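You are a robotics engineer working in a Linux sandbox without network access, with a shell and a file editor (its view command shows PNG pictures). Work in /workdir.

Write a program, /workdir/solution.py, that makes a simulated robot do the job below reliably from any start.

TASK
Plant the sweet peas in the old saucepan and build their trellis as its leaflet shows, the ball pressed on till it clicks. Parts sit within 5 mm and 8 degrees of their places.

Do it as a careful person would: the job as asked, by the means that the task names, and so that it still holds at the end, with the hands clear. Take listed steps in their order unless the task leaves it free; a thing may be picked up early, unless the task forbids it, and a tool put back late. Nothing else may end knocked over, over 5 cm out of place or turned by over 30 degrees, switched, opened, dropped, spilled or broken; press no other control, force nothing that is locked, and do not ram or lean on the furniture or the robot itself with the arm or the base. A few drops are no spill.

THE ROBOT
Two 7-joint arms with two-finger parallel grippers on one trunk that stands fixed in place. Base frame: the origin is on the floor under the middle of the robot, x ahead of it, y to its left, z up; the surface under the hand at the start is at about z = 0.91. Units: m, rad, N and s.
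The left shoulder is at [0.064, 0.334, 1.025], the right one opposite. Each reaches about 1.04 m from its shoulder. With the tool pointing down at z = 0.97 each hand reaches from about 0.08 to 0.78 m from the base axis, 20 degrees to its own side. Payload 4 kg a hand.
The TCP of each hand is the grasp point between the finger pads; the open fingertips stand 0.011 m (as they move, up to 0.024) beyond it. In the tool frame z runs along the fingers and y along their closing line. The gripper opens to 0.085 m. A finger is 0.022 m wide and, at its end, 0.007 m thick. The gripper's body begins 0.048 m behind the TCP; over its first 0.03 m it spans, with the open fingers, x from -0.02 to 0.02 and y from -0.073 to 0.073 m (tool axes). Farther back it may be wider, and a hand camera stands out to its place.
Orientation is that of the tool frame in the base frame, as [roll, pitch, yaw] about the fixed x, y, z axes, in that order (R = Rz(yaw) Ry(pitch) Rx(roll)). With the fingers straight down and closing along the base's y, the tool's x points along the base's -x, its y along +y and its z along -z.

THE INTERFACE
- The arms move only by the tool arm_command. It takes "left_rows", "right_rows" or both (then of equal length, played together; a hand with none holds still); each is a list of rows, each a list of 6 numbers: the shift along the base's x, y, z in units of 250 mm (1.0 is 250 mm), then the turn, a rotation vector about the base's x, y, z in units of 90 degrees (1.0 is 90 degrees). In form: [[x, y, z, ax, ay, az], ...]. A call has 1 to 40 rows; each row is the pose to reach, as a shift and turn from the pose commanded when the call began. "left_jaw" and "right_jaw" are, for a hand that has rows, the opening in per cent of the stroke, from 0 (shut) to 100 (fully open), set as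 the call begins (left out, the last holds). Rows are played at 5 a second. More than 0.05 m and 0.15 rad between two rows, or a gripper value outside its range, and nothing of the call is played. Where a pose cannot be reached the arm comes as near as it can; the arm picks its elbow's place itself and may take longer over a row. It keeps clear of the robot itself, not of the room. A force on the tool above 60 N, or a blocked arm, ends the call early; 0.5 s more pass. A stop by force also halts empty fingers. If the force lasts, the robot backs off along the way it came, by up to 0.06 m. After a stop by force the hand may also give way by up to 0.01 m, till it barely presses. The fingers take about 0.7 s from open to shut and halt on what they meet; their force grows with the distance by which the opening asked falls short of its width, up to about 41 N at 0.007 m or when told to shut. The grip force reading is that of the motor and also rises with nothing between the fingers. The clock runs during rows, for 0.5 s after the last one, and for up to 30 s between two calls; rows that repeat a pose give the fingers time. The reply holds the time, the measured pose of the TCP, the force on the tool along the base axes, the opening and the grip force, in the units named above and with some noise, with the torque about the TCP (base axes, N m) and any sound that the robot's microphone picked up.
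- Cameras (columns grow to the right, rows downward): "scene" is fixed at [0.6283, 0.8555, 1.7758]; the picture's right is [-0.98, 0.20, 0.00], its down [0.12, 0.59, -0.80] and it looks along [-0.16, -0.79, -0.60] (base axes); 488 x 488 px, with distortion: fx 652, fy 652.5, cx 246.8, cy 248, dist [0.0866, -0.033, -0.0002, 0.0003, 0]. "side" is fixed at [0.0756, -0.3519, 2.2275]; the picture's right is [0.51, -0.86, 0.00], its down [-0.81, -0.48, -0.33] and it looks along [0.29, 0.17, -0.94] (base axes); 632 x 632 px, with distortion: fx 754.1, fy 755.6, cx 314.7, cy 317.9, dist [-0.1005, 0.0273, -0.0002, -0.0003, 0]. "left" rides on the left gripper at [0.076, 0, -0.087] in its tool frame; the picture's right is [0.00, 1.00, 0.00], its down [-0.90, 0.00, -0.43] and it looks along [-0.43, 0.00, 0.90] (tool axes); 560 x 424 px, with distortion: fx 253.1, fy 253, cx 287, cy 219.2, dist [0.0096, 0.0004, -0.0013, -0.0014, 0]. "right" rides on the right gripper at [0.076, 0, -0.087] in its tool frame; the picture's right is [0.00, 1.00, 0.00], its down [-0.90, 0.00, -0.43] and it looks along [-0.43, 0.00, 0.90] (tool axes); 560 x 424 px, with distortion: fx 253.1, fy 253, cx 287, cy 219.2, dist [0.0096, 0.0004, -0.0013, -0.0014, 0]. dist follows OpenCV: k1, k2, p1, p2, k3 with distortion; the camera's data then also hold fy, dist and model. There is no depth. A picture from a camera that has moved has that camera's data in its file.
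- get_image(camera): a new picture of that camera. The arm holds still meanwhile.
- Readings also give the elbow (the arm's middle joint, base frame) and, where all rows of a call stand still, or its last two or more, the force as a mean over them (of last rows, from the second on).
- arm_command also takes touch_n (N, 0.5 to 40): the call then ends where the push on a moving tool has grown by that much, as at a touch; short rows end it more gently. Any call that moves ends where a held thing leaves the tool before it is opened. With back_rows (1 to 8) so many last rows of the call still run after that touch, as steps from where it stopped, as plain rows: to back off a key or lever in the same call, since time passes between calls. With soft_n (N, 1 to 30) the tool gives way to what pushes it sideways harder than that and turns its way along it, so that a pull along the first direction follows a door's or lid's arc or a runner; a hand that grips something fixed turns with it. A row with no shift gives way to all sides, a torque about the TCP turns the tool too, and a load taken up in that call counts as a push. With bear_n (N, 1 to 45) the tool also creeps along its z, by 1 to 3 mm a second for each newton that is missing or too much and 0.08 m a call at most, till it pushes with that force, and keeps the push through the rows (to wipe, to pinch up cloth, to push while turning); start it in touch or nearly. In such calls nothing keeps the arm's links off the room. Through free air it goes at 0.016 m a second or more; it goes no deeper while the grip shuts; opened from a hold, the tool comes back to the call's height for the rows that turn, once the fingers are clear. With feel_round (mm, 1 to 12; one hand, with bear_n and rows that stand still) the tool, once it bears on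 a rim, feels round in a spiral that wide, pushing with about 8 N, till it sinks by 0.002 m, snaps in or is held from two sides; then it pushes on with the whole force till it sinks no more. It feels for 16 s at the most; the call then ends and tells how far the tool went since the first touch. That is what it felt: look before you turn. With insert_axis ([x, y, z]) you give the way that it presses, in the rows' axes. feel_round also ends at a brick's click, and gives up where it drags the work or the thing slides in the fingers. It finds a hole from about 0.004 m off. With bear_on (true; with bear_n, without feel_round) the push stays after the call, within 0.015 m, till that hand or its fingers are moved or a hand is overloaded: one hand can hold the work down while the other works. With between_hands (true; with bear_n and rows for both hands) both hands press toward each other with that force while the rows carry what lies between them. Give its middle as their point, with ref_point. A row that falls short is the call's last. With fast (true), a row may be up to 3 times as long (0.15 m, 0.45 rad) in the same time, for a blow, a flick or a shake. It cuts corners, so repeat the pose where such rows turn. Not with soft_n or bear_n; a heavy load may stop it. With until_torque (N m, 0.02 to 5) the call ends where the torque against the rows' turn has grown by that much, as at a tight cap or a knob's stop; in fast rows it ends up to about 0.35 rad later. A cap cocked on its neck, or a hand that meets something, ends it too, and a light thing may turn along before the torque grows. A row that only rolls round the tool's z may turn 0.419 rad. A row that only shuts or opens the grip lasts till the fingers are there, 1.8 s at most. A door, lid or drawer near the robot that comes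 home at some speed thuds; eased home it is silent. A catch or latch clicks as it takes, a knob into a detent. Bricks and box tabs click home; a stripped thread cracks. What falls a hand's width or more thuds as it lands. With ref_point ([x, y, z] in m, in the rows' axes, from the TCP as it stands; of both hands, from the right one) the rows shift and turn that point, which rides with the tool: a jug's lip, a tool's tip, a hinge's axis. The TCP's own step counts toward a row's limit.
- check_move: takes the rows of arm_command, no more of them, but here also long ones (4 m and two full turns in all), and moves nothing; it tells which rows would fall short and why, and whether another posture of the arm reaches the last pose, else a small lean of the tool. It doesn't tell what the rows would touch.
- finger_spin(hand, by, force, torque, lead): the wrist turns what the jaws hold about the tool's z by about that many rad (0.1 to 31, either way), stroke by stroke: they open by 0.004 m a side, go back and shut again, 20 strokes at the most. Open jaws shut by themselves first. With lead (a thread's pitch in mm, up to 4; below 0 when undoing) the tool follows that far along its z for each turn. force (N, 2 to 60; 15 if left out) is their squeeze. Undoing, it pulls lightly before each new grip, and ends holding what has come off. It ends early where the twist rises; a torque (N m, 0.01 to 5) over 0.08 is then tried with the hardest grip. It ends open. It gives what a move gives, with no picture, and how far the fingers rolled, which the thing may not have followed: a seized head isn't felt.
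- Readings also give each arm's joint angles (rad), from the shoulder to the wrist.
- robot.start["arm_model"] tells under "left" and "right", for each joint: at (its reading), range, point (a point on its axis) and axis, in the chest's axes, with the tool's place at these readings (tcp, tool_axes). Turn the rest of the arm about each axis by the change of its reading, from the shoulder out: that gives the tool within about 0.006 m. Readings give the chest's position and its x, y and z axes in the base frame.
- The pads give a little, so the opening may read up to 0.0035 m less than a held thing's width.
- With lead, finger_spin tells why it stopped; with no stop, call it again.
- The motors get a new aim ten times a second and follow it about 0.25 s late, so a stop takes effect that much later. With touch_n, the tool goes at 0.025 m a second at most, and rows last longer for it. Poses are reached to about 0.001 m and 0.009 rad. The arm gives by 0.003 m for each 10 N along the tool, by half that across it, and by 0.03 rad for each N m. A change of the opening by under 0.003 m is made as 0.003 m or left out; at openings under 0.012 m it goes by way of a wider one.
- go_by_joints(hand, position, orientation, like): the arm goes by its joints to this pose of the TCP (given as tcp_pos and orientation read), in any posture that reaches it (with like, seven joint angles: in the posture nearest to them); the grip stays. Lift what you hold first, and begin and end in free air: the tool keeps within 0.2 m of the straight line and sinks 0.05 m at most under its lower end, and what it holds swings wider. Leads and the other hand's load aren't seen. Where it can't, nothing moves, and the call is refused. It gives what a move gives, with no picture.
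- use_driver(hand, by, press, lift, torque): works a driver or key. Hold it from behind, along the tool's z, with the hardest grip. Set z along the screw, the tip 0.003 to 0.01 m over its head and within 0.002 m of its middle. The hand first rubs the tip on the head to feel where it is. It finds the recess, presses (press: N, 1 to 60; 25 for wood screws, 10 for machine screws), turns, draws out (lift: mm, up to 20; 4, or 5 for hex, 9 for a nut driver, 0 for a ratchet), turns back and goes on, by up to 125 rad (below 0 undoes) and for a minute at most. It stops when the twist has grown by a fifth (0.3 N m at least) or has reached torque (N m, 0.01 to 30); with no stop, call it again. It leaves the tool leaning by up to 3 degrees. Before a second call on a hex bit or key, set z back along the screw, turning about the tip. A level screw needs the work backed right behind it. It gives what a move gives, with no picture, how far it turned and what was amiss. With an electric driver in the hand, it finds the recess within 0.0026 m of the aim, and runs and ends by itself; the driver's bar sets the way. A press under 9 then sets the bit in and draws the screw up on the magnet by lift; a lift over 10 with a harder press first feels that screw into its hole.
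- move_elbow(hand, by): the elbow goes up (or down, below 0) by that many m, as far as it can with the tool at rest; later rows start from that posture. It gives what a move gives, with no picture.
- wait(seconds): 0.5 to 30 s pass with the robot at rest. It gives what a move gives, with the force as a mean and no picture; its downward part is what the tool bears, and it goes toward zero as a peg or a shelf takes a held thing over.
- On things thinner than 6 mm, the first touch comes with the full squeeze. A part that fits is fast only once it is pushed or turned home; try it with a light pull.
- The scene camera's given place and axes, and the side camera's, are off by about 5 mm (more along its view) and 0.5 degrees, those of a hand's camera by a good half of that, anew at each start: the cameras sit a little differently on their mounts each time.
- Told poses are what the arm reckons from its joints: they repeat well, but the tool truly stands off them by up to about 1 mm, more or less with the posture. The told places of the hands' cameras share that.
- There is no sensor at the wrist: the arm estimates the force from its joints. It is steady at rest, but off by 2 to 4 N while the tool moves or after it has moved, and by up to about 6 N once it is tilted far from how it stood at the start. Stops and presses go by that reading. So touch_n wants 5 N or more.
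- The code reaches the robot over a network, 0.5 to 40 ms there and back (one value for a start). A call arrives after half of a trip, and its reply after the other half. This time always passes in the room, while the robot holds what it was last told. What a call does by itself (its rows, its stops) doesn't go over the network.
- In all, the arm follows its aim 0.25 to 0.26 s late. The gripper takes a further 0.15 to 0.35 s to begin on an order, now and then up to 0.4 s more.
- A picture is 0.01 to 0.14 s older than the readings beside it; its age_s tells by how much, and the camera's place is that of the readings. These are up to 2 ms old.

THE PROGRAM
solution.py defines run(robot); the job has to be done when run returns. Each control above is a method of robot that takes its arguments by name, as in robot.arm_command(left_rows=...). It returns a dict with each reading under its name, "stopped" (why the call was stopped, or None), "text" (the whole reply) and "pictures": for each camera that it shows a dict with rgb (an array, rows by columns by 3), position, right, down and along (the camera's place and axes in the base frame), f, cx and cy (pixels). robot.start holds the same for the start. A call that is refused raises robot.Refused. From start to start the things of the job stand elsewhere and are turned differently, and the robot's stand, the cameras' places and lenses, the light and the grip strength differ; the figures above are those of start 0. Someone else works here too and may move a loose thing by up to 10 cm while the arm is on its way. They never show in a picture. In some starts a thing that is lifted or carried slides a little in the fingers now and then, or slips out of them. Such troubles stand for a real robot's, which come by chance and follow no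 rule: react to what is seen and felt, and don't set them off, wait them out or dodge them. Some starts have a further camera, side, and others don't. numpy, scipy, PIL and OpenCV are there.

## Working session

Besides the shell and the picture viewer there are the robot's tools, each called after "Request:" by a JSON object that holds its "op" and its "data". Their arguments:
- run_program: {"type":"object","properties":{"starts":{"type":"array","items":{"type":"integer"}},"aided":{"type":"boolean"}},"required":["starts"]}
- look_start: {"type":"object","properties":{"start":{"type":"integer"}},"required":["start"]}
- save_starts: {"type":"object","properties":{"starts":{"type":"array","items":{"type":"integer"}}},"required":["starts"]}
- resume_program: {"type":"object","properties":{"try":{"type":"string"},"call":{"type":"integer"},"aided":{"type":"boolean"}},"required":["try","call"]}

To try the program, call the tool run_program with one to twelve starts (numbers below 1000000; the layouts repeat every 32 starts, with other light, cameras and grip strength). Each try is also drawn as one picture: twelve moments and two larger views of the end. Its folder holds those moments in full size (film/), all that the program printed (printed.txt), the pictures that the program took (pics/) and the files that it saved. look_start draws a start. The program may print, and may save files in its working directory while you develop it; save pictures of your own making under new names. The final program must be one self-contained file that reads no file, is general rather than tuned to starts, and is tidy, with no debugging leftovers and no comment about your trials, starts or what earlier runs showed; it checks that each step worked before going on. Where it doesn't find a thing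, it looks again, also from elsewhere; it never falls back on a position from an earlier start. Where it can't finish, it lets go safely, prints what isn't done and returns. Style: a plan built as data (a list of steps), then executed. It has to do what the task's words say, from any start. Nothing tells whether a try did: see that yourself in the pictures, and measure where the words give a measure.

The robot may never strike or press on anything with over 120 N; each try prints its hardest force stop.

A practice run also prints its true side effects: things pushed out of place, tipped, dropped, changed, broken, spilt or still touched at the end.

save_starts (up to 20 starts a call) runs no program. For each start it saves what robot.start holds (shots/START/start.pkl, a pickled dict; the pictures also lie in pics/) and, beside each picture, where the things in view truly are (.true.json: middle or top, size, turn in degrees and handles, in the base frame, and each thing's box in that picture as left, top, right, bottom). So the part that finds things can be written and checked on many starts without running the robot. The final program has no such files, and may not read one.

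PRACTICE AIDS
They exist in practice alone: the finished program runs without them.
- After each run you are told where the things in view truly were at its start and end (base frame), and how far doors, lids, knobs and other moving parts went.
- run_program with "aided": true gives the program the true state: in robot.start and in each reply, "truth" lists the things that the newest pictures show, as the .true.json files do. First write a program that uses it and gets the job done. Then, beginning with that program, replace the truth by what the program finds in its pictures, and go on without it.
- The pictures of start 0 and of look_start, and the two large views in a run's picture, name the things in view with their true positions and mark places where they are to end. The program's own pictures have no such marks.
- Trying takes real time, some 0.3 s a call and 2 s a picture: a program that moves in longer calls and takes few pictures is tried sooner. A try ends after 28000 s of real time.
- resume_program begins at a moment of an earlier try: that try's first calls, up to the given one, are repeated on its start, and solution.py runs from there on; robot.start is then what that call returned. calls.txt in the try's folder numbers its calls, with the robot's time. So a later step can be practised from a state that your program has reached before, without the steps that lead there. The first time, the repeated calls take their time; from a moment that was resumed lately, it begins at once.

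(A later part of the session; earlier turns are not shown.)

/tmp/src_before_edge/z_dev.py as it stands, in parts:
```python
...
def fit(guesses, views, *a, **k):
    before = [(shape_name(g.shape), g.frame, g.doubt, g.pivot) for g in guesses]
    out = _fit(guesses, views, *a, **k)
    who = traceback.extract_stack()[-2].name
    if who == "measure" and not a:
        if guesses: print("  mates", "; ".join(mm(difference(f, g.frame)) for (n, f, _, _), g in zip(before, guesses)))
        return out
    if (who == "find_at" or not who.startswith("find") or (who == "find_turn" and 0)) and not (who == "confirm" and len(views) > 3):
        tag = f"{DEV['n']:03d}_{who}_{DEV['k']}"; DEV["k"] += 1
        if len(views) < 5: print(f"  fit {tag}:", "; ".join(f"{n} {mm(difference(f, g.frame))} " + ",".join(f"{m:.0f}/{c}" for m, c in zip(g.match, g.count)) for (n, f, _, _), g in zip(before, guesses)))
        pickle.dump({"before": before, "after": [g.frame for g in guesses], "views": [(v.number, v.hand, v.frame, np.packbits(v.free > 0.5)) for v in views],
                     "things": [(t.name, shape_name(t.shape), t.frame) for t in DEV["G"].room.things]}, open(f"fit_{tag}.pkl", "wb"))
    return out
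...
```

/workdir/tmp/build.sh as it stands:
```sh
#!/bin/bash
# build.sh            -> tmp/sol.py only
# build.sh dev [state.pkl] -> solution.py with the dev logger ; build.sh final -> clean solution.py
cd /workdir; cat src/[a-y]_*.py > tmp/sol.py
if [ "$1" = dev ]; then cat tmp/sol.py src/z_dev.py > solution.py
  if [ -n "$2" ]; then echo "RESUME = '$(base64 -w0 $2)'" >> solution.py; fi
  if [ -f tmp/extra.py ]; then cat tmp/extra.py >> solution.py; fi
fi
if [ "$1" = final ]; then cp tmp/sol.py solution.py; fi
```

View /workdir/runs/049_start352/film.png

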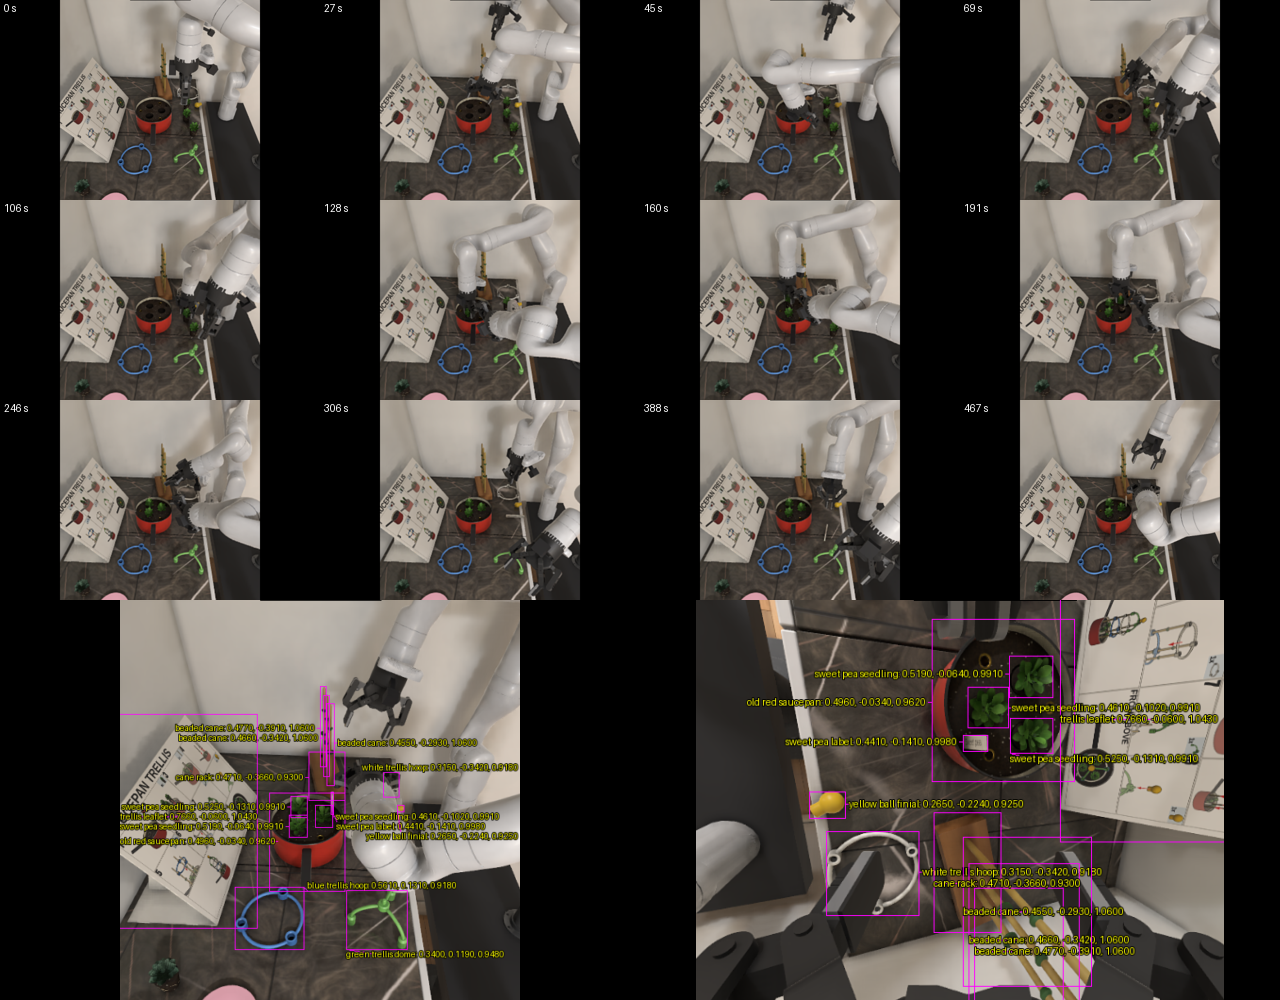

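```bash
cd /workdir; sed -i 's/not who.startswith("find") or/not who.startswith(("find", "take_best")) or/' src/z_dev.py; bash tmp/build.sh dev; awk 'length>120' tmp/sol.py | wc -l; grep -c "_routes = Mover" solution.py; python3 -m pyflakes tmp/sol.py 2>&1 | head
```

```text
0
0
python3.13: No module named pyflakes
```

Request:
{"op": "run_program", "data": {"starts": [112,113,114,115,116,117,118,119,120,121,122,123], "aided": true}}

```text
start 112: the program ran to its end; ended at 629 s after 455 calls; force stops 0; side effects: none; picture: runs/050_start112/film.png
truly, at the start (base frame, m): old red saucepan middle [0.402, -0.125, 0.962], turned -90.0 degrees; white trellis hoop middle [0.308, -0.442, 0.918], turned -30.0 degrees; sweet pea seedling middle [0.551, -0.168, 0.951], turned -22.0 degrees; blue trellis hoop middle [0.516, 0.044, 0.918], turned -96.0 degrees; sweet pea seedling middle [0.259, -0.18, 0.951], turned 133.0 degrees; beaded cane middle [0.467, -0.462, 1.06], turned -87.0 degrees; sweet pea label middle [0.469, -0.512, 0.962], turned -88.0 degrees; sweet pea seedling middle [0.242, -0.269, 0.951], turned 105.0 degrees; beaded cane middle [0.465, -0.413, 1.06], turned -87.0 degrees; beaded cane middle [0.463, -0.363, 1.06], turned -87.0 degrees; green trellis dome middle [0.343, 0.057, 0.948], turned -100.0 degrees; yellow ball finial middle [0.579, -0.391, 0.925], turned -141.0 degrees; trellis leaflet middle [0.716, -0.16, 1.043], turned -90.0 degrees; cane rack middle [0.466, -0.437, 0.93], turned -88.0 degrees; bare succulent middle [0.672, 0.17, 0.945], turned -90.0 degrees; small pink saucer middle [0.552, 0.23, 0.919], turned -90.0 degrees
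truly, at the end (base frame, m): old red saucepan middle [0.402, -0.125, 0.962], turned -90.0 degrees; white trellis hoop middle [0.404, -0.19, 1.156], turned -90.0 degrees; sweet pea seedling middle [0.421, -0.226, 0.991], turned -22.0 degrees; blue trellis hoop middle [0.405, -0.191, 1.083], turned -90.0 degrees; sweet pea seedling middle [0.423, -0.156, 0.991], turned 140.0 degrees; beaded cane middle [0.37, -0.246, 1.07], turned -46.0 degrees; sweet pea label middle [0.338, -0.226, 0.998], turned -91.0 degrees; sweet pea seedling middle [0.362, -0.191, 0.991], turned 104.0 degrees; beaded cane middle [0.37, -0.135, 1.07], turned -45.0 degrees; beaded cane middle [0.466, -0.19, 1.07], turned -60.0 degrees; green trellis dome middle [0.418, -0.19, 1.237], turned -90.0 degrees; yellow ball finial middle [0.402, -0.19, 1.283], turned -123.0 degrees
The ball is not where it was; looking for it.
All steps are done.

start 113: the program ran to its end; ended at 612 s after 437 calls; force stops 0; side effects: none; picture: runs/050_start113/film.png
truly, at the start (base frame, m): old red saucepan middle [0.457, -0.027, 0.962], turned -88.0 degrees; white trellis hoop middle [0.399, -0.393, 0.918], turned 158.0 degrees; sweet pea seedling middle [0.295, -0.079, 0.951], turned 13.0 degrees; blue trellis hoop middle [0.512, 0.139, 0.918], turned -103.0 degrees; sweet pea seedling middle [0.609, -0.144, 0.951], turned 97.0 degrees; beaded cane middle [0.582, -0.361, 1.06], turned -95.0 degrees; sweet pea label middle [0.577, -0.411, 0.962], turned -95.0 degrees; sweet pea seedling middle [0.308, -0.203, 0.951], turned -12.0 degrees; beaded cane middle [0.586, -0.312, 1.06], turned -95.0 degrees; beaded cane middle [0.591, -0.262, 1.06], turned -95.0 degrees; green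 trellis dome middle [0.34, 0.143, 0.948], turned -90.0 degrees; yellow ball finial middle [0.45, -0.24, 0.925], turned 108.0 degrees; cane rack middle [0.584, -0.337, 0.93], turned -95.0 degrees; small pink saucer middle [0.602, 0.33, 0.919], turned -90.0 degrees
truly, at the end (base frame, m): old red saucepan middle [0.457, -0.027, 0.962], turned -88.0 degrees; white trellis hoop middle [0.462, -0.093, 1.156], turned -88.0 degrees; sweet pea seedling middle [0.481, -0.126, 0.991], turned -5.0 degrees; blue trellis hoop middle [0.464, -0.092, 1.083], turned -89.0 degrees; sweet pea seedling middle [0.478, -0.056, 0.991], turned 108.0 degrees; beaded cane middle [0.429, -0.149, 1.07], turned -24.0 degrees; sweet pea label middle [0.396, -0.131, 0.998], turned -89.0 degrees; sweet pea seedling middle [0.42, -0.093, 0.991], turned -3.0 degrees; beaded cane middle [0.426, -0.038, 1.07], turned -43.0 degrees; beaded cane middle [0.523, -0.091, 1.07], turned -74.0 degrees; green trellis dome middle [0.475, -0.092, 1.237], turned -89.0 degrees; yellow ball finial middle [0.459, -0.093, 1.283], turned -149.0 degrees
All steps are done.

start 114: the program ran to its end; ended at 665 s after 476 calls; force stops 0; side effects: none; picture: runs/050_start114/film.png
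truly, at the start (base frame, m): old red saucepan middle [0.452, -0.025, 0.962], turned -90.0 degrees; white trellis hoop middle [0.345, -0.286, 0.918], turned -92.0 degrees; sweet pea seedling middle [0.285, -0.078, 0.951], turned 38.0 degrees; blue trellis hoop middle [0.527, 0.161, 0.918], turned -75.0 degrees; sweet pea seedling middle [0.609, -0.092, 0.951], turned -57.0 degrees; beaded cane middle [0.519, -0.359, 1.06], turned -91.0 degrees; sweet pea label middle [0.518, -0.409, 0.962], turned -91.0 degrees; sweet pea seedling middle [0.324, -0.167, 0.951], turned 3.0 degrees; beaded cane middle [0.519, -0.309, 1.06], turned -91.0 degrees; beaded cane middle [0.52, -0.259, 1.06], turned -91.0 degrees; green trellis dome middle [0.335, 0.126, 0.948], turned -91.0 degrees; yellow ball finial middle [0.606, -0.332, 0.925], turned 119.0 degrees; cane rack middle [0.519, -0.334, 0.93], turned -91.0 degrees; trellis leaflet middle [0.766, -0.06, 1.043], turned -90.0 degrees; small pink saucer middle [0.602, 0.33, 0.919], turned -90.0 degrees; bare succulent middle [0.722, 0.27, 0.945], turned -90.0 degrees
truly, at the end (base frame, m): old red saucepan middle [0.452, -0.025, 0.962], turned -90.0 degrees; white trellis hoop middle [0.451, -0.092, 1.156], turned 150.0 degrees; sweet pea seedling middle [0.413, -0.09, 0.991], turned 18.0 degrees; blue trellis hoop middle [0.455, -0.091, 1.083], turned -90.0 degrees; sweet pea seedling middle [0.471, -0.125, 0.991], turned -56.0 degrees; beaded cane middle [0.42, -0.146, 1.07], turned -74.0 degrees; sweet pea label middle [0.387, -0.127, 0.997], turned -90.0 degrees; sweet pea seedling middle [0.472, -0.056, 0.991], turned 5.0 degrees; beaded cane middle [0.42, -0.035, 1.07], turned -59.0 degrees; beaded cane middle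 [0.516, -0.09, 1.07], turned -74.0 degrees; green trellis dome middle [0.468, -0.09, 1.237], turned -90.0 degrees; yellow ball finial middle [0.452, -0.09, 1.283], turned -130.0 degrees
Step 'set the dome on the canes': the dome has slid in the fingers.
Step 'set the dome on the canes': the dome cannot be put there as it is held.
All steps are done.

start 115: the program ran to its end; ended at 611 s after 433 calls; force stops 0; side effects: none; picture: runs/050_start115/film.png
truly, at the start (base frame, m): old red saucepan middle [0.407, -0.125, 0.962], turned -88.0 degrees; white trellis hoop middle [0.308, -0.521, 0.918], turned -53.0 degrees; sweet pea seedling middle [0.25, -0.295, 0.951], turned 110.0 degrees; blue trellis hoop middle [0.498, 0.023, 0.918], turned -53.0 degrees; sweet pea seedling middle [0.569, -0.161, 0.951], turned -11.0 degrees; beaded cane middle [0.493, -0.459, 1.06], turned -108.0 degrees; sweet pea label middle [0.478, -0.506, 0.962], turned -108.0 degrees; sweet pea seedling middle [0.559, -0.259, 0.951], turned -133.0 degrees; beaded cane middle [0.509, -0.411, 1.06], turned -108.0 degrees; beaded cane middle [0.524, -0.363, 1.06], turned -108.0 degrees; green trellis dome middle [0.285, 0.007, 0.948], turned -88.0 degrees; yellow ball finial middle [0.218, -0.36, 0.925], turned -67.0 degrees; cane rack middle [0.501, -0.435, 0.93], turned -108.0 degrees; trellis leaflet middle [0.715, -0.178, 1.043], turned -90.0 degrees; small pink saucer middle [0.552, 0.23, 0.919], turned -90.0 degrees
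truly, at the end (base frame, m): old red saucepan middle [0.407, -0.125, 0.962], turned -88.0 degrees; white trellis hoop middle [0.408, -0.188, 1.156], turned 32.0 degrees; sweet pea seedling middle [0.369, -0.191, 0.991], turned 128.0 degrees; blue trellis hoop middle [0.413, -0.191, 1.083], turned -85.0 degrees; sweet pea seedling middle [0.428, -0.154, 0.991], turned -9.0 degrees; beaded cane middle [0.379, -0.247, 1.07], turned -73.0 degrees; sweet pea label middle [0.346, -0.228, 0.998], turned -88.0 degrees; sweet pea seedling middle [0.43, -0.224, 0.991], turned -133.0 degrees; beaded cane middle [0.376, -0.136, 1.07], turned -13.0 degrees; beaded cane middle [0.473, -0.188, 1.07], turned -74.0 degrees; green trellis dome middle [0.425, -0.19, 1.237], turned -89.0 degrees; yellow ball finial middle [0.409, -0.19, 1.283], turned -143.0 degrees
All steps are done.

start 116: the program ran to its end; ended at 612 s after 432 calls; force stops 0; side effects: none; picture: runs/050_start116/film.png
truly, at the start (base frame, m): old red saucepan middle [0.402, -0.125, 0.962], turned -90.0 degrees; white trellis hoop middle [0.292, -0.467, 0.918], turned 135.0 degrees; sweet pea seedling middle [0.549, -0.261, 0.951], turned 56.0 degrees; blue trellis hoop middle [0.496, 0.038, 0.918], turned -113.0 degrees; sweet pea seedling middle [0.239, -0.244, 0.951], turned 151.0 degrees; beaded cane middle [0.477, -0.449, 1.06], turned -81.0 degrees; sweet pea label middle [0.485, -0.498, 0.962], turned -81.0 degrees; sweet pea seedling middle [0.258, -0.118, 0.951], turned -120.0 degrees; beaded cane middle [0.469, -0.399, 1.06], turned -81.0 degrees; beaded cane middle [0.461, -0.35, 1.06], turned -81.0 degrees; green trellis dome middle [0.29, 0.019, 0.948],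 turned -95.0 degrees; yellow ball finial middle [0.318, -0.333, 0.925], turned 90.0 degrees; cane rack middle [0.473, -0.424, 0.93], turned -81.0 degrees; trellis leaflet middle [0.713, -0.156, 1.043], turned -90.0 degrees; small pink saucer middle [0.552, 0.23, 0.919], turned -90.0 degrees
truly, at the end (base frame, m): old red saucepan middle [0.402, -0.125, 0.962], turned -90.0 degrees; white trellis hoop middle [0.404, -0.19, 1.156], turned -90.0 degrees; sweet pea seedling middle [0.421, -0.225, 0.991], turned 59.0 degrees; blue trellis hoop middle [0.405, -0.191, 1.083], turned -90.0 degrees; sweet pea seedling middle [0.361, -0.19, 0.991], turned 151.0 degrees; beaded cane middle [0.37, -0.246, 1.07], turned -44.0 degrees; sweet pea label middle [0.338, -0.226, 0.998], turned -91.0 degrees; sweet pea seedling middle [0.423, -0.157, 0.991], turned -135.0 degrees; beaded cane middle [0.37, -0.135, 1.07], turned -30.0 degrees; beaded cane middle [0.466, -0.19, 1.07], turned -61.0 degrees; green trellis dome middle [0.418, -0.19, 1.237], turned -90.0 degrees; yellow ball finial middle [0.402, -0.19, 1.283], turned -176.0 degrees; trellis leaflet middle [0.713, -0.156, 1.043], turned -90.0 degrees
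All steps are done.

start 117: the program ran to its end; ended at 627 s after 442 calls; force stops 0; side effects: none; picture: runs/050_start117/film.png
truly, at the start (base frame, m): old red saucepan middle [0.502, -0.075, 0.962], turned -90.0 degrees; white trellis hoop middle [0.371, -0.367, 0.918], turned 174.0 degrees; sweet pea seedling middle [0.362, -0.071, 0.951], turned -92.0 degrees; blue trellis hoop middle [0.611, 0.108, 0.918], turned -78.0 degrees; sweet pea seedling middle [0.643, -0.257, 0.951], turned -111.0 degrees; beaded cane middle [0.524, -0.437, 1.06], turned -99.0 degrees; sweet pea label middle [0.516, -0.486, 0.962], turned -99.0 degrees; sweet pea seedling middle [0.644, -0.334, 0.951], turned -145.0 degrees; beaded cane middle [0.532, -0.388, 1.06], turned -99.0 degrees; beaded cane middle [0.54, -0.338, 1.06], turned -99.0 degrees; green trellis dome middle [0.392, 0.063, 0.948], turned -88.0 degrees; yellow ball finial middle [0.332, -0.225, 0.925], turned 77.0 degrees; cane rack middle [0.528, -0.412, 0.93], turned -99.0 degrees
truly, at the end (base frame, m): old red saucepan middle [0.502, -0.075, 0.962], turned -90.0 degrees; white trellis hoop middle [0.504, -0.14, 1.156], turned -90.0 degrees; sweet pea seedling middle [0.522, -0.106, 0.991], turned -106.0 degrees; blue trellis hoop middle [0.504, -0.138, 1.083], turned -92.0 degrees; sweet pea seedling middle [0.521, -0.176, 0.991], turned -98.0 degrees; beaded cane middle [0.47, -0.195, 1.07], turned -74.0 degrees; sweet pea label middle [0.438, -0.175, 0.997], turned -91.0 degrees; sweet pea seedling middle [0.46, -0.14, 0.991], turned -120.0 degrees; beaded cane middle [0.47, -0.084, 1.07], turned -62.0 degrees; beaded cane middle [0.566, -0.14, 1.07], turned -76.0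 degrees; green trellis dome middle [0.493, -0.154, 1.237], turned 149.0 degrees; yellow ball finial middle [0.501, -0.14, 1.283], turned -128.0 degrees
All steps are done.

start 118: the program ran to its end; ended at 606 s after 456 calls; force stops 0; side effects: none; picture: runs/050_start118/film.png
truly, at the start (base frame, m): old red saucepan middle [0.452, -0.025, 0.962], turned -90.0 degrees; white trellis hoop middle [0.329, -0.388, 0.918], turned 78.0 degrees; sweet pea seedling middle [0.291, -0.191, 0.951], turned 169.0 degrees; blue trellis hoop middle [0.511, 0.092, 0.918], turned -83.0 degrees; sweet pea seedling middle [0.369, -0.245, 0.951], turned 92.0 degrees; beaded cane middle [0.494, -0.384, 1.06], turned -101.0 degrees; sweet pea label middle [0.484, -0.433, 0.962], turned -102.0 degrees; sweet pea seedling middle [0.626, -0.24, 0.951], turned -31.0 degrees; beaded cane middle [0.504, -0.335, 1.06], turned -101.0 degrees; beaded cane middle [0.514, -0.286, 1.06], turned -101.0 degrees; green trellis dome middle [0.345, 0.145, 0.948], turned -92.0 degrees; yellow ball finial middle [0.296, -0.078, 0.925], turned -13.0 degrees; cane rack middle [0.499, -0.36, 0.93], turned -102.0 degrees; trellis leaflet middle [0.766, -0.06, 1.043], turned -90.0 degrees
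truly, at the end (base frame, m): old red saucepan middle [0.452, -0.025, 0.962], turned -90.0 degrees; white trellis hoop middle [0.451, -0.092, 1.156], turned 150.0 degrees; sweet pea seedling middle [0.472, -0.124, 0.991], turned 166.0 degrees; blue trellis hoop middle [0.455, -0.092, 1.083], turned -89.0 degrees; sweet pea seedling middle [0.472, -0.055, 0.991], turned 106.0 degrees; beaded cane middle [0.42, -0.145, 1.07], turned -76.0 degrees; sweet pea label middle [0.389, -0.126, 0.998], turned -91.0 degrees; sweet pea seedling middle [0.412, -0.09, 0.991], turned 1.0 degrees; beaded cane middle [0.42, -0.035, 1.07], turned -41.0 degrees; beaded cane middle [0.516, -0.09, 1.07], turned -75.0 degrees; green trellis dome middle [0.468, -0.089, 1.237], turned -90.0 degrees; yellow ball finial middle [0.452, -0.089, 1.283], turned -135.0 degrees
All steps are done.

start 119: the program ran to its end; ended at 598 s after 430 calls; force stops 0; side effects: none; picture: runs/050_start119/film.png
truly, at the start (base frame, m): old red saucepan middle [0.456, -0.021, 0.962], turned -89.0 degrees; white trellis hoop middle [0.327, -0.401, 0.918], turned -88.0 degrees; sweet pea seedling middle [0.307, -0.043, 0.951], turned 3.0 degrees; blue trellis hoop middle [0.546, 0.099, 0.918], turned -99.0 degrees; sweet pea seedling middle [0.362, -0.218, 0.951], turned 105.0 degrees; beaded cane middle [0.494, -0.386, 1.06], turned -107.0 degrees; sweet pea label middle [0.479, -0.434, 0.962], turned -107.0 degrees; sweet pea seedling middle [0.304, -0.156, 0.951], turned 9.0 degrees; beaded cane middle [0.509, -0.339, 1.06], turned -107.0 degrees; beaded cane middle [0.524, -0.291, 1.06], turned -107.0 degrees; green trellis dome middle [0.35, 0.107, 0.948], turned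 -94.0 degrees; yellow ball finial middle [0.275, -0.099, 0.925], turned 174.0 degrees; cane rack middle [0.502, -0.362, 0.93], turned -107.0 degrees; trellis leaflet middle [0.766, -0.06, 1.043], turned -90.0 degrees; small pink saucer middle [0.602, 0.33, 0.919], turned -90.0 degrees; bare succulent middle [0.722, 0.27, 0.945], turned -90.0 degrees
truly, at the end (base frame, m): old red saucepan middle [0.456, -0.021, 0.962], turned -89.0 degrees; white trellis hoop middle [0.456, -0.085, 1.156], turned 30.0 degrees; sweet pea seedling middle [0.477, -0.051, 0.991], turned -16.0 degrees; blue trellis hoop middle [0.461, -0.088, 1.083], turned -89.0 degrees; sweet pea seedling middle [0.478, -0.12, 0.991], turned 104.0 degrees; beaded cane middle [0.425, -0.143, 1.07], turned -74.0 degrees; sweet pea label middle [0.393, -0.124, 0.998], turned -90.0 degrees; sweet pea seedling middle [0.418, -0.088, 0.991], turned 16.0 degrees; beaded cane middle [0.424, -0.032, 1.07], turned -45.0 degrees; beaded cane middle [0.521, -0.086, 1.07], turned -75.0 degrees; green trellis dome middle [0.473, -0.086, 1.237], turned -90.0 degrees; yellow ball finial middle [0.457, -0.087, 1.283], turned -162.0 degrees
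All steps are done.

start 120: the program ran to its end; ended at 634 s after 466 calls; force stops 0; side effects: none; picture: runs/050_start120/film.png
truly, at the start (base frame, m): old red saucepan middle [0.5, -0.045, 0.962], turned -89.0 degrees; white trellis hoop middle [0.351, -0.352, 0.918], turned -111.0 degrees; sweet pea seedling middle [0.307, -0.02, 0.951], turned -90.0 degrees; blue trellis hoop middle [0.529, 0.162, 0.918], turned -73.0 degrees; sweet pea seedling middle [0.34, -0.098, 0.951], turned 167.0 degrees; beaded cane middle [0.512, -0.345, 1.06], turned -90.0 degrees; sweet pea label middle [0.512, -0.395, 0.962], turned -90.0 degrees; sweet pea seedling middle [0.665, -0.316, 0.951], turned 155.0 degrees; beaded cane middle [0.512, -0.295, 1.06], turned -90.0 degrees; beaded cane middle [0.512, -0.245, 1.06], turned -90.0 degrees; green trellis dome middle [0.346, 0.12, 0.948], turned -87.0 degrees; yellow ball finial middle [0.354, -0.159, 0.925], turned 100.0 degrees; cane rack middle [0.512, -0.32, 0.93], turned -90.0 degrees; small pink saucer middle [0.602, 0.33, 0.919], turned -90.0 degrees
truly, at the end (base frame, m): old red saucepan middle [0.5, -0.045, 0.962], turned -89.0 degrees; white trellis hoop middle [0.5, -0.112, 1.156], turned 151.0 degrees; sweet pea seedling middle [0.521, -0.145, 0.991], turned -117.0 degrees; blue trellis hoop middle [0.504, -0.111, 1.083], turned -89.0 degrees; sweet pea seedling middle [0.52, -0.075, 0.991], turned 159.0 degrees; beaded cane middle [0.47, -0.166, 1.07], turned -74.0 degrees; sweet pea label middle [0.436, -0.148, 0.998], turned -89.0 degrees; sweet pea seedling middle [0.46, -0.111, 0.991], turned -172.0 degrees; beaded cane middle [0.468, -0.056, 1.07], turned -59.0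 degrees; beaded cane middle [0.565, -0.109, 1.07], turned -73.0 degrees; green trellis dome middle [0.493, -0.124, 1.237], turned 151.0 degrees; yellow ball finial middle [0.501, -0.11, 1.283], turned -154.0 degrees
The dome has slipped out of the fingers.
All steps are done.

start 121: the program ran to its end; ended at 723 s after 543 calls; force stops 0; side effects: none; picture: runs/050_start121/film.png
truly, at the start (base frame, m): old red saucepan middle [0.469, -0.033, 0.962], turned -96.0 degrees; white trellis hoop middle [0.365, -0.37, 0.918], turned 53.0 degrees; sweet pea seedling middle [0.31, -0.019, 0.951], turned -96.0 degrees; blue trellis hoop middle [0.566, 0.081, 0.918], turned -85.0 degrees; sweet pea seedling middle [0.319, -0.087, 0.951], turned -87.0 degrees; beaded cane middle [0.538, -0.366, 1.06], turned -82.0 degrees; sweet pea label middle [0.545, -0.415, 0.962], turned -82.0 degrees; sweet pea seedling middle [0.338, -0.236, 0.951], turned 90.0 degrees; beaded cane middle [0.532, -0.316, 1.06], turned -82.0 degrees; beaded cane middle [0.525, -0.267, 1.06], turned -82.0 degrees; green trellis dome middle [0.4, 0.163, 0.948], turned -104.0 degrees; yellow ball finial middle [0.323, -0.175, 0.925], turned -13.0 degrees; cane rack middle [0.535, -0.341, 0.93], turned -82.0 degrees; small pink saucer middle [0.602, 0.33, 0.919], turned -90.0 degrees; trellis leaflet middle [0.76, -0.045, 1.043], turned -90.0 degrees
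truly, at the end (base frame, m): old red saucepan middle [0.469, -0.033, 0.962], turned -97.0 degrees; white trellis hoop middle [0.461, -0.099, 1.156], turned 144.0 degrees; sweet pea seedling middle [0.478, -0.134, 0.991], turned -126.0 degrees; blue trellis hoop middle [0.464, -0.098, 1.083], turned -96.0 degrees; sweet pea seedling middle [0.485, -0.065, 0.991], turned -97.0 degrees; beaded cane middle [0.424, -0.149, 1.07], turned -55.0 degrees; sweet pea label middle [0.394, -0.126, 0.998], turned -100.0 degrees; sweet pea seedling middle [0.423, -0.094, 0.991], turned 98.0 degrees; beaded cane middle [0.436, -0.039, 1.07], turned -23.0 degrees; beaded cane middle [0.526, -0.105, 1.07], turned -63.0 degrees; green trellis dome middle [0.477, -0.099, 1.237], turned -96.0 degrees; yellow ball finial middle [0.462, -0.098, 1.283], turned -159.0 degrees
Step 'plant seedling 2': the seedling 3 needed another look.
Step 'stand cane 2 in its ferrule': the cane 2 has slid in the fingers.
Step 'stand cane 2 in its ferrule': the cane 2 has slid in the fingers.
Step 'stand cane 2 in its ferrule': the cane 2 has slid in the fingers.
Step 'stand cane 2 in its ferrule': the cane 2 has slid in the fingers.
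Step 'stand cane 2 in its ferrule': the cane 2 has slid in the fingers.
Step 'stand cane 2 in its ferrule': the cane 2 has slid in the fingers.
Step 'stand cane 2 in its ferrule': the cane 2 has slid in the fingers.
Step 'stand cane 2 in its ferrule': the cane 2 has slid in the fingers.
Step 'stand cane 2 in its ferrule': the cane 2 has slid in the fingers.
All steps are done.

start 122: the program ran to its end; ended at 862 s after 787 calls; force stops 0; side effects: none; picture: runs/050_start122/film.png
truly, at the start (base frame, m): old red saucepan middle [0.52, -0.044, 0.962], turned -90.0 degrees; white trellis hoop middle [0.436, -0.325, 0.918], turned -82.0 degrees; sweet pea seedling middle [0.375, -0.159, 0.951], turned -5.0 degrees; blue trellis hoop middle [0.62, 0.112, 0.918], turned -91.0 degrees; sweet pea seedling middle [0.329, -0.068, 0.951], turned -88.0 degrees; beaded cane middle [0.588, -0.361, 1.06], turned -83.0 degrees; sweet pea label middle [0.594, -0.41, 0.962], turned -83.0 degrees; sweet pea seedling middle [0.666, -0.158, 0.951], turned 89.0 degrees; beaded cane middle [0.581, -0.311, 1.06], turned -83.0 degrees; beaded cane middle [0.575, -0.261, 1.06], turned -83.0 degrees; green trellis dome middle [0.462, 0.169, 0.948], turned -84.0 degrees; yellow ball finial middle [0.318, -0.312, 0.925], turned -86.0 degrees; cane rack middle [0.585, -0.336, 0.93], turned -83.0 degrees; trellis leaflet middle [0.816, -0.06, 1.043], turned -90.0 degrees; small pink saucer middle [0.652, 0.33, 0.919], turned -90.0 degrees
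truly, at the end (base frame, m): old red saucepan middle [0.52, -0.044, 0.962], turned -91.0 degrees; white trellis hoop middle [0.519, -0.111, 1.156], turned 149.0 degrees; sweet pea seedling middle [0.54, -0.076, 0.991], turned 1.0 degrees; blue trellis hoop middle [0.523, -0.109, 1.083], turned -91.0 degrees; sweet pea seedling middle [0.481, -0.109, 0.991], turned -102.0 degrees; beaded cane middle [0.487, -0.164, 1.07], turned -64.0 degrees; sweet pea label middle [0.456, -0.144, 0.998], turned -93.0 degrees; sweet pea seedling middle [0.539, -0.143, 0.991], turned 106.0 degrees; beaded cane middle [0.488, -0.053, 1.07], turned -45.0 degrees; beaded cane middle [0.584, -0.11, 1.07], turned -61.0 degrees; green trellis dome middle [0.535, -0.108, 1.237], turned -91.0 degrees; yellow ball finial middle [0.519, -0.108, 1.283], turned 179.0 degrees; trellis leaflet middle [0.816, -0.06, 1.043], turned -90.0 degrees
Step 'stand the label in its slot': the label has slid in the fingers.
Step 'stand the label in its slot': the label has slid in the fingers.
Step 'stand the label in its slot': the label does not go into its place.
Step 'stand the label in its slot': the label does not go into its place.
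All steps are done.

start 123: the program ran to its end; ended at 587 s after 430 calls; force stops 0; side effects: none; picture: runs/050_start123/film.png
truly, at the start (base frame, m): old red saucepan middle [0.502, -0.075, 0.962], turned -90.0 degrees; white trellis hoop middle [0.41, -0.477, 0.918], turned 15.0 degrees; sweet pea seedling middle [0.409, -0.276, 0.951], turned -149.0 degrees; blue trellis hoop middle [0.619, 0.04, 0.918], turned -99.0 degrees; sweet pea seedling middle [0.343, -0.117, 0.951], turned -129.0 degrees; beaded cane middle [0.584, -0.377, 1.06], turned -114.0 degrees; sweet pea label middle [0.564, -0.423, 0.962], turned -114.0 degrees; sweet pea seedling middle [0.326, -0.236, 0.951], turned -51.0 degrees; beaded cane middle [0.604, -0.332, 1.06], turned -114.0 degrees; beaded cane middle [0.624, -0.286, 1.06], turned -114.0 degrees; green trellis dome middle [0.442, 0.104, 0.948], turned -77.0 degrees; yellow ball finial middle [0.405, -0.341, 0.925], turned -24.0 degrees; cane rack middle [0.594, -0.354, 0.93], turned -114.0 degrees
truly, at the end (base frame, m): old red saucepan middle [0.502, -0.075, 0.962], turned -90.0 degrees; white trellis hoop middle [0.501, -0.142, 1.156], turned 150.0 degrees; sweet pea seedling middle [0.522, -0.173, 0.991], turned -135.0 degrees; blue trellis hoop middle [0.506, -0.14, 1.083], turned -89.0 degrees; sweet pea seedling middle [0.523, -0.105, 0.991], turned -141.0 degrees; beaded cane middle [0.47, -0.195, 1.07], turned -89.0 degrees; sweet pea label middle [0.439, -0.175, 0.998], turned -90.0 degrees; sweet pea seedling middle [0.461, -0.139, 0.991], turned -50.0 degrees; beaded cane middle [0.47, -0.085, 1.07], turned -68.0 degrees; beaded cane middle [0.566, -0.14, 1.07], turned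 -85.0 degrees; green trellis dome middle [0.518, -0.139, 1.237], turned -90.0 degrees; yellow ball finial middle [0.502, -0.139, 1.283], turned -145.0 degrees
All steps are done.
```

```bash
cd /workdir; awk '/== cane 1 done|== cane 3 done/{c++} c==1' runs/050_start121/log.txt | grep -v "best_of" | cut -c1-200 | head -70
```

```text
== cane 3 done at call 236 t 338 cpu 58
choose cane 2 right aside False leeway 0 w 0.008 tilt 60 az 0 above 0 at [ 0.5317 -0.3165  0.9151]
  #237 t340 r arm jaw=26 p[ 0.4798 -0.0903  1.1373] F[ 0.8 -0.8 -2.8] w0.0224 g0  
  #238 t344 r go_  p[ 0.4987 -0.0518  1.2274] F[-0.9 -1.  -2.8] w0.0224 g0   SLOW 0.8 cpu 1.6
  fit 244_confirm_112: ? [-0.7 -0.2 0.0|-0.0 0.1 0.1] 650/707
  #246 t356 r arm touch=8 p[ 0.5197 -0.3182  1.1043] F[-0.9 -0.4 -1.5] w0.0224 g0  
  #247 t357 r arm jaw=0 p[ 0.5194 -0.3181  1.1051] F[-1.6 -0.7 -1.6] w0.0080 g34  
  fit 249_glance_113: CANE [-7.7 -1.6 1.6|-0.5 2.2 0.1] 249/283
  fit 251_glance_114: CANE [8.0 4.0 0.3|1.0 -2.1 0.2] 229/277
  #252 t364 r go_  p[ 0.4296 -0.0496  1.2352] F[-2.6 -1.  -1.4] w0.0080 g34   SLOW 0.7 cpu 0.1
  #253 t365 l arm jaw=100 p[0.5261 0.0412 1.0383] F[-1.6  1.2  2.4] w0.0853 g0  
  mates [0.5 -1.3 0.0|0.0 0.0 0.1]
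  fit 260_measure_123: CANE [-0.4 -0.3 -0.1|-0.4 0.3 0.0] 29/149,239/293; SMALL_MARKS [0.2 -0.4 -0.0|0.0 -0.0 0.0] 22/32,0/0
  grip #260 moved 16.8 mytilt 5 cane 2: err[0.1 1.6 1.1] true z[1.045, 1.335] tilt 0 yaw -36.0 (mine -36.3)
Step 'stand cane 2 in its ferrule': the cane 2 has slid in the fingers.
  fit 262_glance_124: CANE [-3.5 -3.3 0.7|-1.2 1.0 -0.0] 240/298
  #264 t379 l arm jaw=100 p[0.3243 0.0262 1.0741] F[-1.  -0.9 -0.4] w0.0853 g0  
  mates [0.2 -0.0 -0.0|-0.0 0.0 -0.0]
  fit 267_measure_133: CANE [0.3 0.3 -0.1|-1.0 0.7 0.0] 15/144,237/288; SMALL_MARKS [-0.1 -0.2 -0.0|-0.0 0.0 -0.0] 29/34,0/0
  grip #267 moved 10.4 mytilt 2 cane 2: err[4.9 6.7 0.7] true z[1.045, 1.336] tilt 6 yaw -36.0 (mine -36.2)
Step 'stand cane 2 in its ferrule': the cane 2 has slid in the fingers.
  fit 269_glance_134: CANE [-5.9 -7.7 0.3|-2.6 1.9 0.1] 238/303
  #271 t386 l arm jaw=100 p[0.324  0.0241 1.0749] F[ 1.1  0.1 -0.9] w0.0853 g0  
  mates [0.1 0.1 -0.1|-0.0 0.0 0.0]
  fit 274_measure_143: CANE [0.0 -0.2 -0.0|-0.2 0.1 0.0] 48/157,220/279; SMALL_MARKS [0.1 0.0 -0.1|-0.0 -0.0 0.0] 29/33,0/0
  grip #274 moved 19.7 mytilt 6 cane 2: err[0.8 3.0 1.2] true z[1.045, 1.335] tilt 8 yaw -21.0 (mine -21.5)
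Step 'stand cane 2 in its ferrule': the cane 2 has slid in the fingers.
  fit 276_glance_144: CANE [-3.8 -9.9 -0.6|-3.6 1.3 0.1] 214/289
  #278 t392 l arm jaw=100 p[0.324  0.0241 1.0749] F[ 1.4  0.  -0.5] w0.0853 g0  
  mates [-0.1 -0.0 -0.0|-0.0 0.0 0.0]
  fit 281_measure_153: CANE [0.0 -0.3 -0.6|-1.8 0.6 0.1] 40/145,222/286; SMALL_MARKS [-0.0 -0.4 -0.0|-0.0 0.0 -0.0] 25/33,0/0
  grip #281 moved 16.0 mytilt 3 cane 2: err[3.5 8.9 -0.1] true z[1.045, 1.336] tilt 2 yaw -21.0 (mine -21.4)
Step 'stand cane 2 in its ferrule': the cane 2 has slid in the fingers.
  fit 283_glance_154: CANE [-2.8 -8.2 0.8|-1.6 0.6 -0.0] 222/286
  #285 t397 l arm jaw=100 p[0.324  0.0241 1.0749] F[ 1.4  0.  -0.5] w0.0853 g0  
  mates [0.0 0.4 -0.0|-0.0 0.0 -0.0]
  fit 288_measure_163: CANE [-0.1 0.2 -0.1|0.4 -0.1 0.0] 38/141,221/292; SMALL_MARKS [0.1 -0.0 -0.0|-0.0 0.0 -0.0] 25/33,0/0
  grip #288 moved 24.6 mytilt 7 cane 2: err[5.7 14.1 0.8] true z[1.045, 1.336] tilt 5 yaw -21.0 (mine -20.9)
Step 'stand cane 2 in its ferrule': the cane 2 has slid in the fingers.
  fit 290_glance_164: CANE [-2.2 -4.5 0.7|-0.6 0.4 -0.1] 206/313
  #292 t402 l arm jaw=100 p[0.3246 0.0236 1.0745] F[-1.8  0.6  0.6] w0.0853 g0  
  mates [-0.2 0.1 -0.0|-0.0 -0.0 -0.0]
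  fit 295_measure_173: CANE [1.3 3.3 0.4|2.0 -0.8 -0.1] 10/155,214/288; SMALL_MARKS [0.0 0.1 -0.0|-0.0 -0.0 -0.0] 23/33,0/0
  grip #295 moved 15.1 mytilt 5 cane 2: err[4.8 12.2 0.1] true z[1.046, 1.334] tilt 13 yaw -21.0 (mine -21.6)
Step 'stand cane 2 in its ferrule': the cane 2 has slid in the fingers.
  fit 297_glance_174: CANE [-0.1 0.6 0.3|0.9 -0.3 0.0] 205/289
  #299 t408 l arm jaw=100 p[0.3246 0.0237 1.0745] F[-1.7  0.5  0.5] w0.0853 g0  
  mates [0.1 0.0 -0.0|-0.0 -0.0 -0.0]
  fit 302_measure_183: CANE [0.0 0.2 0.1|0.4 -0.1 0.0] 39/188,205/288; SMALL_MARKS [0.2 -0.2 -0.0|-0.0 -0.0 -0.0] 24/33,0/0
  grip #302 moved 8.5 mytilt 3 cane 2: err[4.0 10.1 -0.1] true z[1.045, 1.335] tilt 8 yaw -21.0 (mine -21.2)
Step 'stand cane 2 in its ferrule': the cane 2 has slid in the fingers.
  fit 304_glance_184: CANE [-2.0 -5.8 0.3|-1.0 0.3 0.1] 213/289
  #306 t413 l arm jaw=100 p[0.3246 0.0236 1.0745] F[-1.7  0.6  0.5] w0.0853 g0  
  mates [-0.2 0.1 -0.0|-0.0 -0.0 0.0]
  fit 309_measure_193: CANE [-0.0 0.0 0.0|0.0 -0.0 0.0] 43/166,204/284; SMALL_MARKS [-0.1 -0.1 -0.0|-0.0 -0.0 -0.0] 25/33,0/0
  grip #309 moved 0.6 mytilt 0 cane 2: err[3.5 9.9 -0.1] true z[1.046, 1.337] tilt 6 yaw -21.0 (mine -21.2)
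  mates [0.1 0.2 -0.0|-0.0 -0.0 0.1]
  fit 312_measure_202: CANE [0.2 -0.2 0.0|-0.1 -0.0 0.0] 8/185,225/283; SMALL_MARKS [-0.1 -0.2 -0.0|0.0 -0.0 0.0] 19/33,0/0
  grip #312 moved 2.3 mytilt 1 cane 2: err[4.2 11.2 -0.0] true z[0.995, 1.286] tilt 5 yaw -21.0 (mine -21.7)
  #314 t421 r arm touch=6 p[ 0.4255 -0.0674  1.1662] F[-2.4 -1.6 -1.3] w0.0080 g34  
  #315 t422 r arm touch=6 p[ 0.4254 -0.0672  1.1588] F[-1.5 -0.9 -2.1] w0.0080 g34 stopped in row 4 (right hand): TOUCH 
  #316 t423 r arm touch=6 p[ 0.4255 -0.0671  1.1583] F[-1.9  0.3 -2.1] w0.0080 g34 stopped in row 3 (right hand): TOUCH 
  mates [0.3 0.3 -0.0|-0.0 -0.0 0.0]
  fit 318_measure_203: CANE [-0.9 -1.2 -0.1|-0.6 0.2 0.2] 10/152,212/283; SMALL_MARKS [-0.4 -0.0 -0.0|0.0 -0.0 0.0] 16/33,0/0
  grip #318 moved 2.0 mytilt 1 cane 2: err[3.9 11.6 0.9] true z[0.969, 1.26] tilt 6 yaw -21.0 (mine -20.9)
  mates [0.3 -0.0 -0.0|0.0 0.0 0.0]
  fit 322_measure_212: CANE [-0.2 -0.1 -0.0|-0.3 0.1 0.1] 15/186,209/305; SMALL_MARKS [0.0 -0.3 0.0|0.0 -0.0 0.0] 21/33,0/0
  grip #322 moved 1.8 mytilt 0 cane 2: err[5.0 12.7 -0.4] true z[0.995, 1.285] tilt 6 yaw -21.0 (mine -21.2)
  mates [0.0 0.2 -0.0|0.0 -0.0 -0.0]
  fit 325_measure_221: CANE [-0.4 -1.3 -0.2|-0.7 0.2 0.0] 42/187,217/279; SMALL_MARKS [0.0 -0.1 -0.0|0.0 -0.0 0.0] 18/33,0/0
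```

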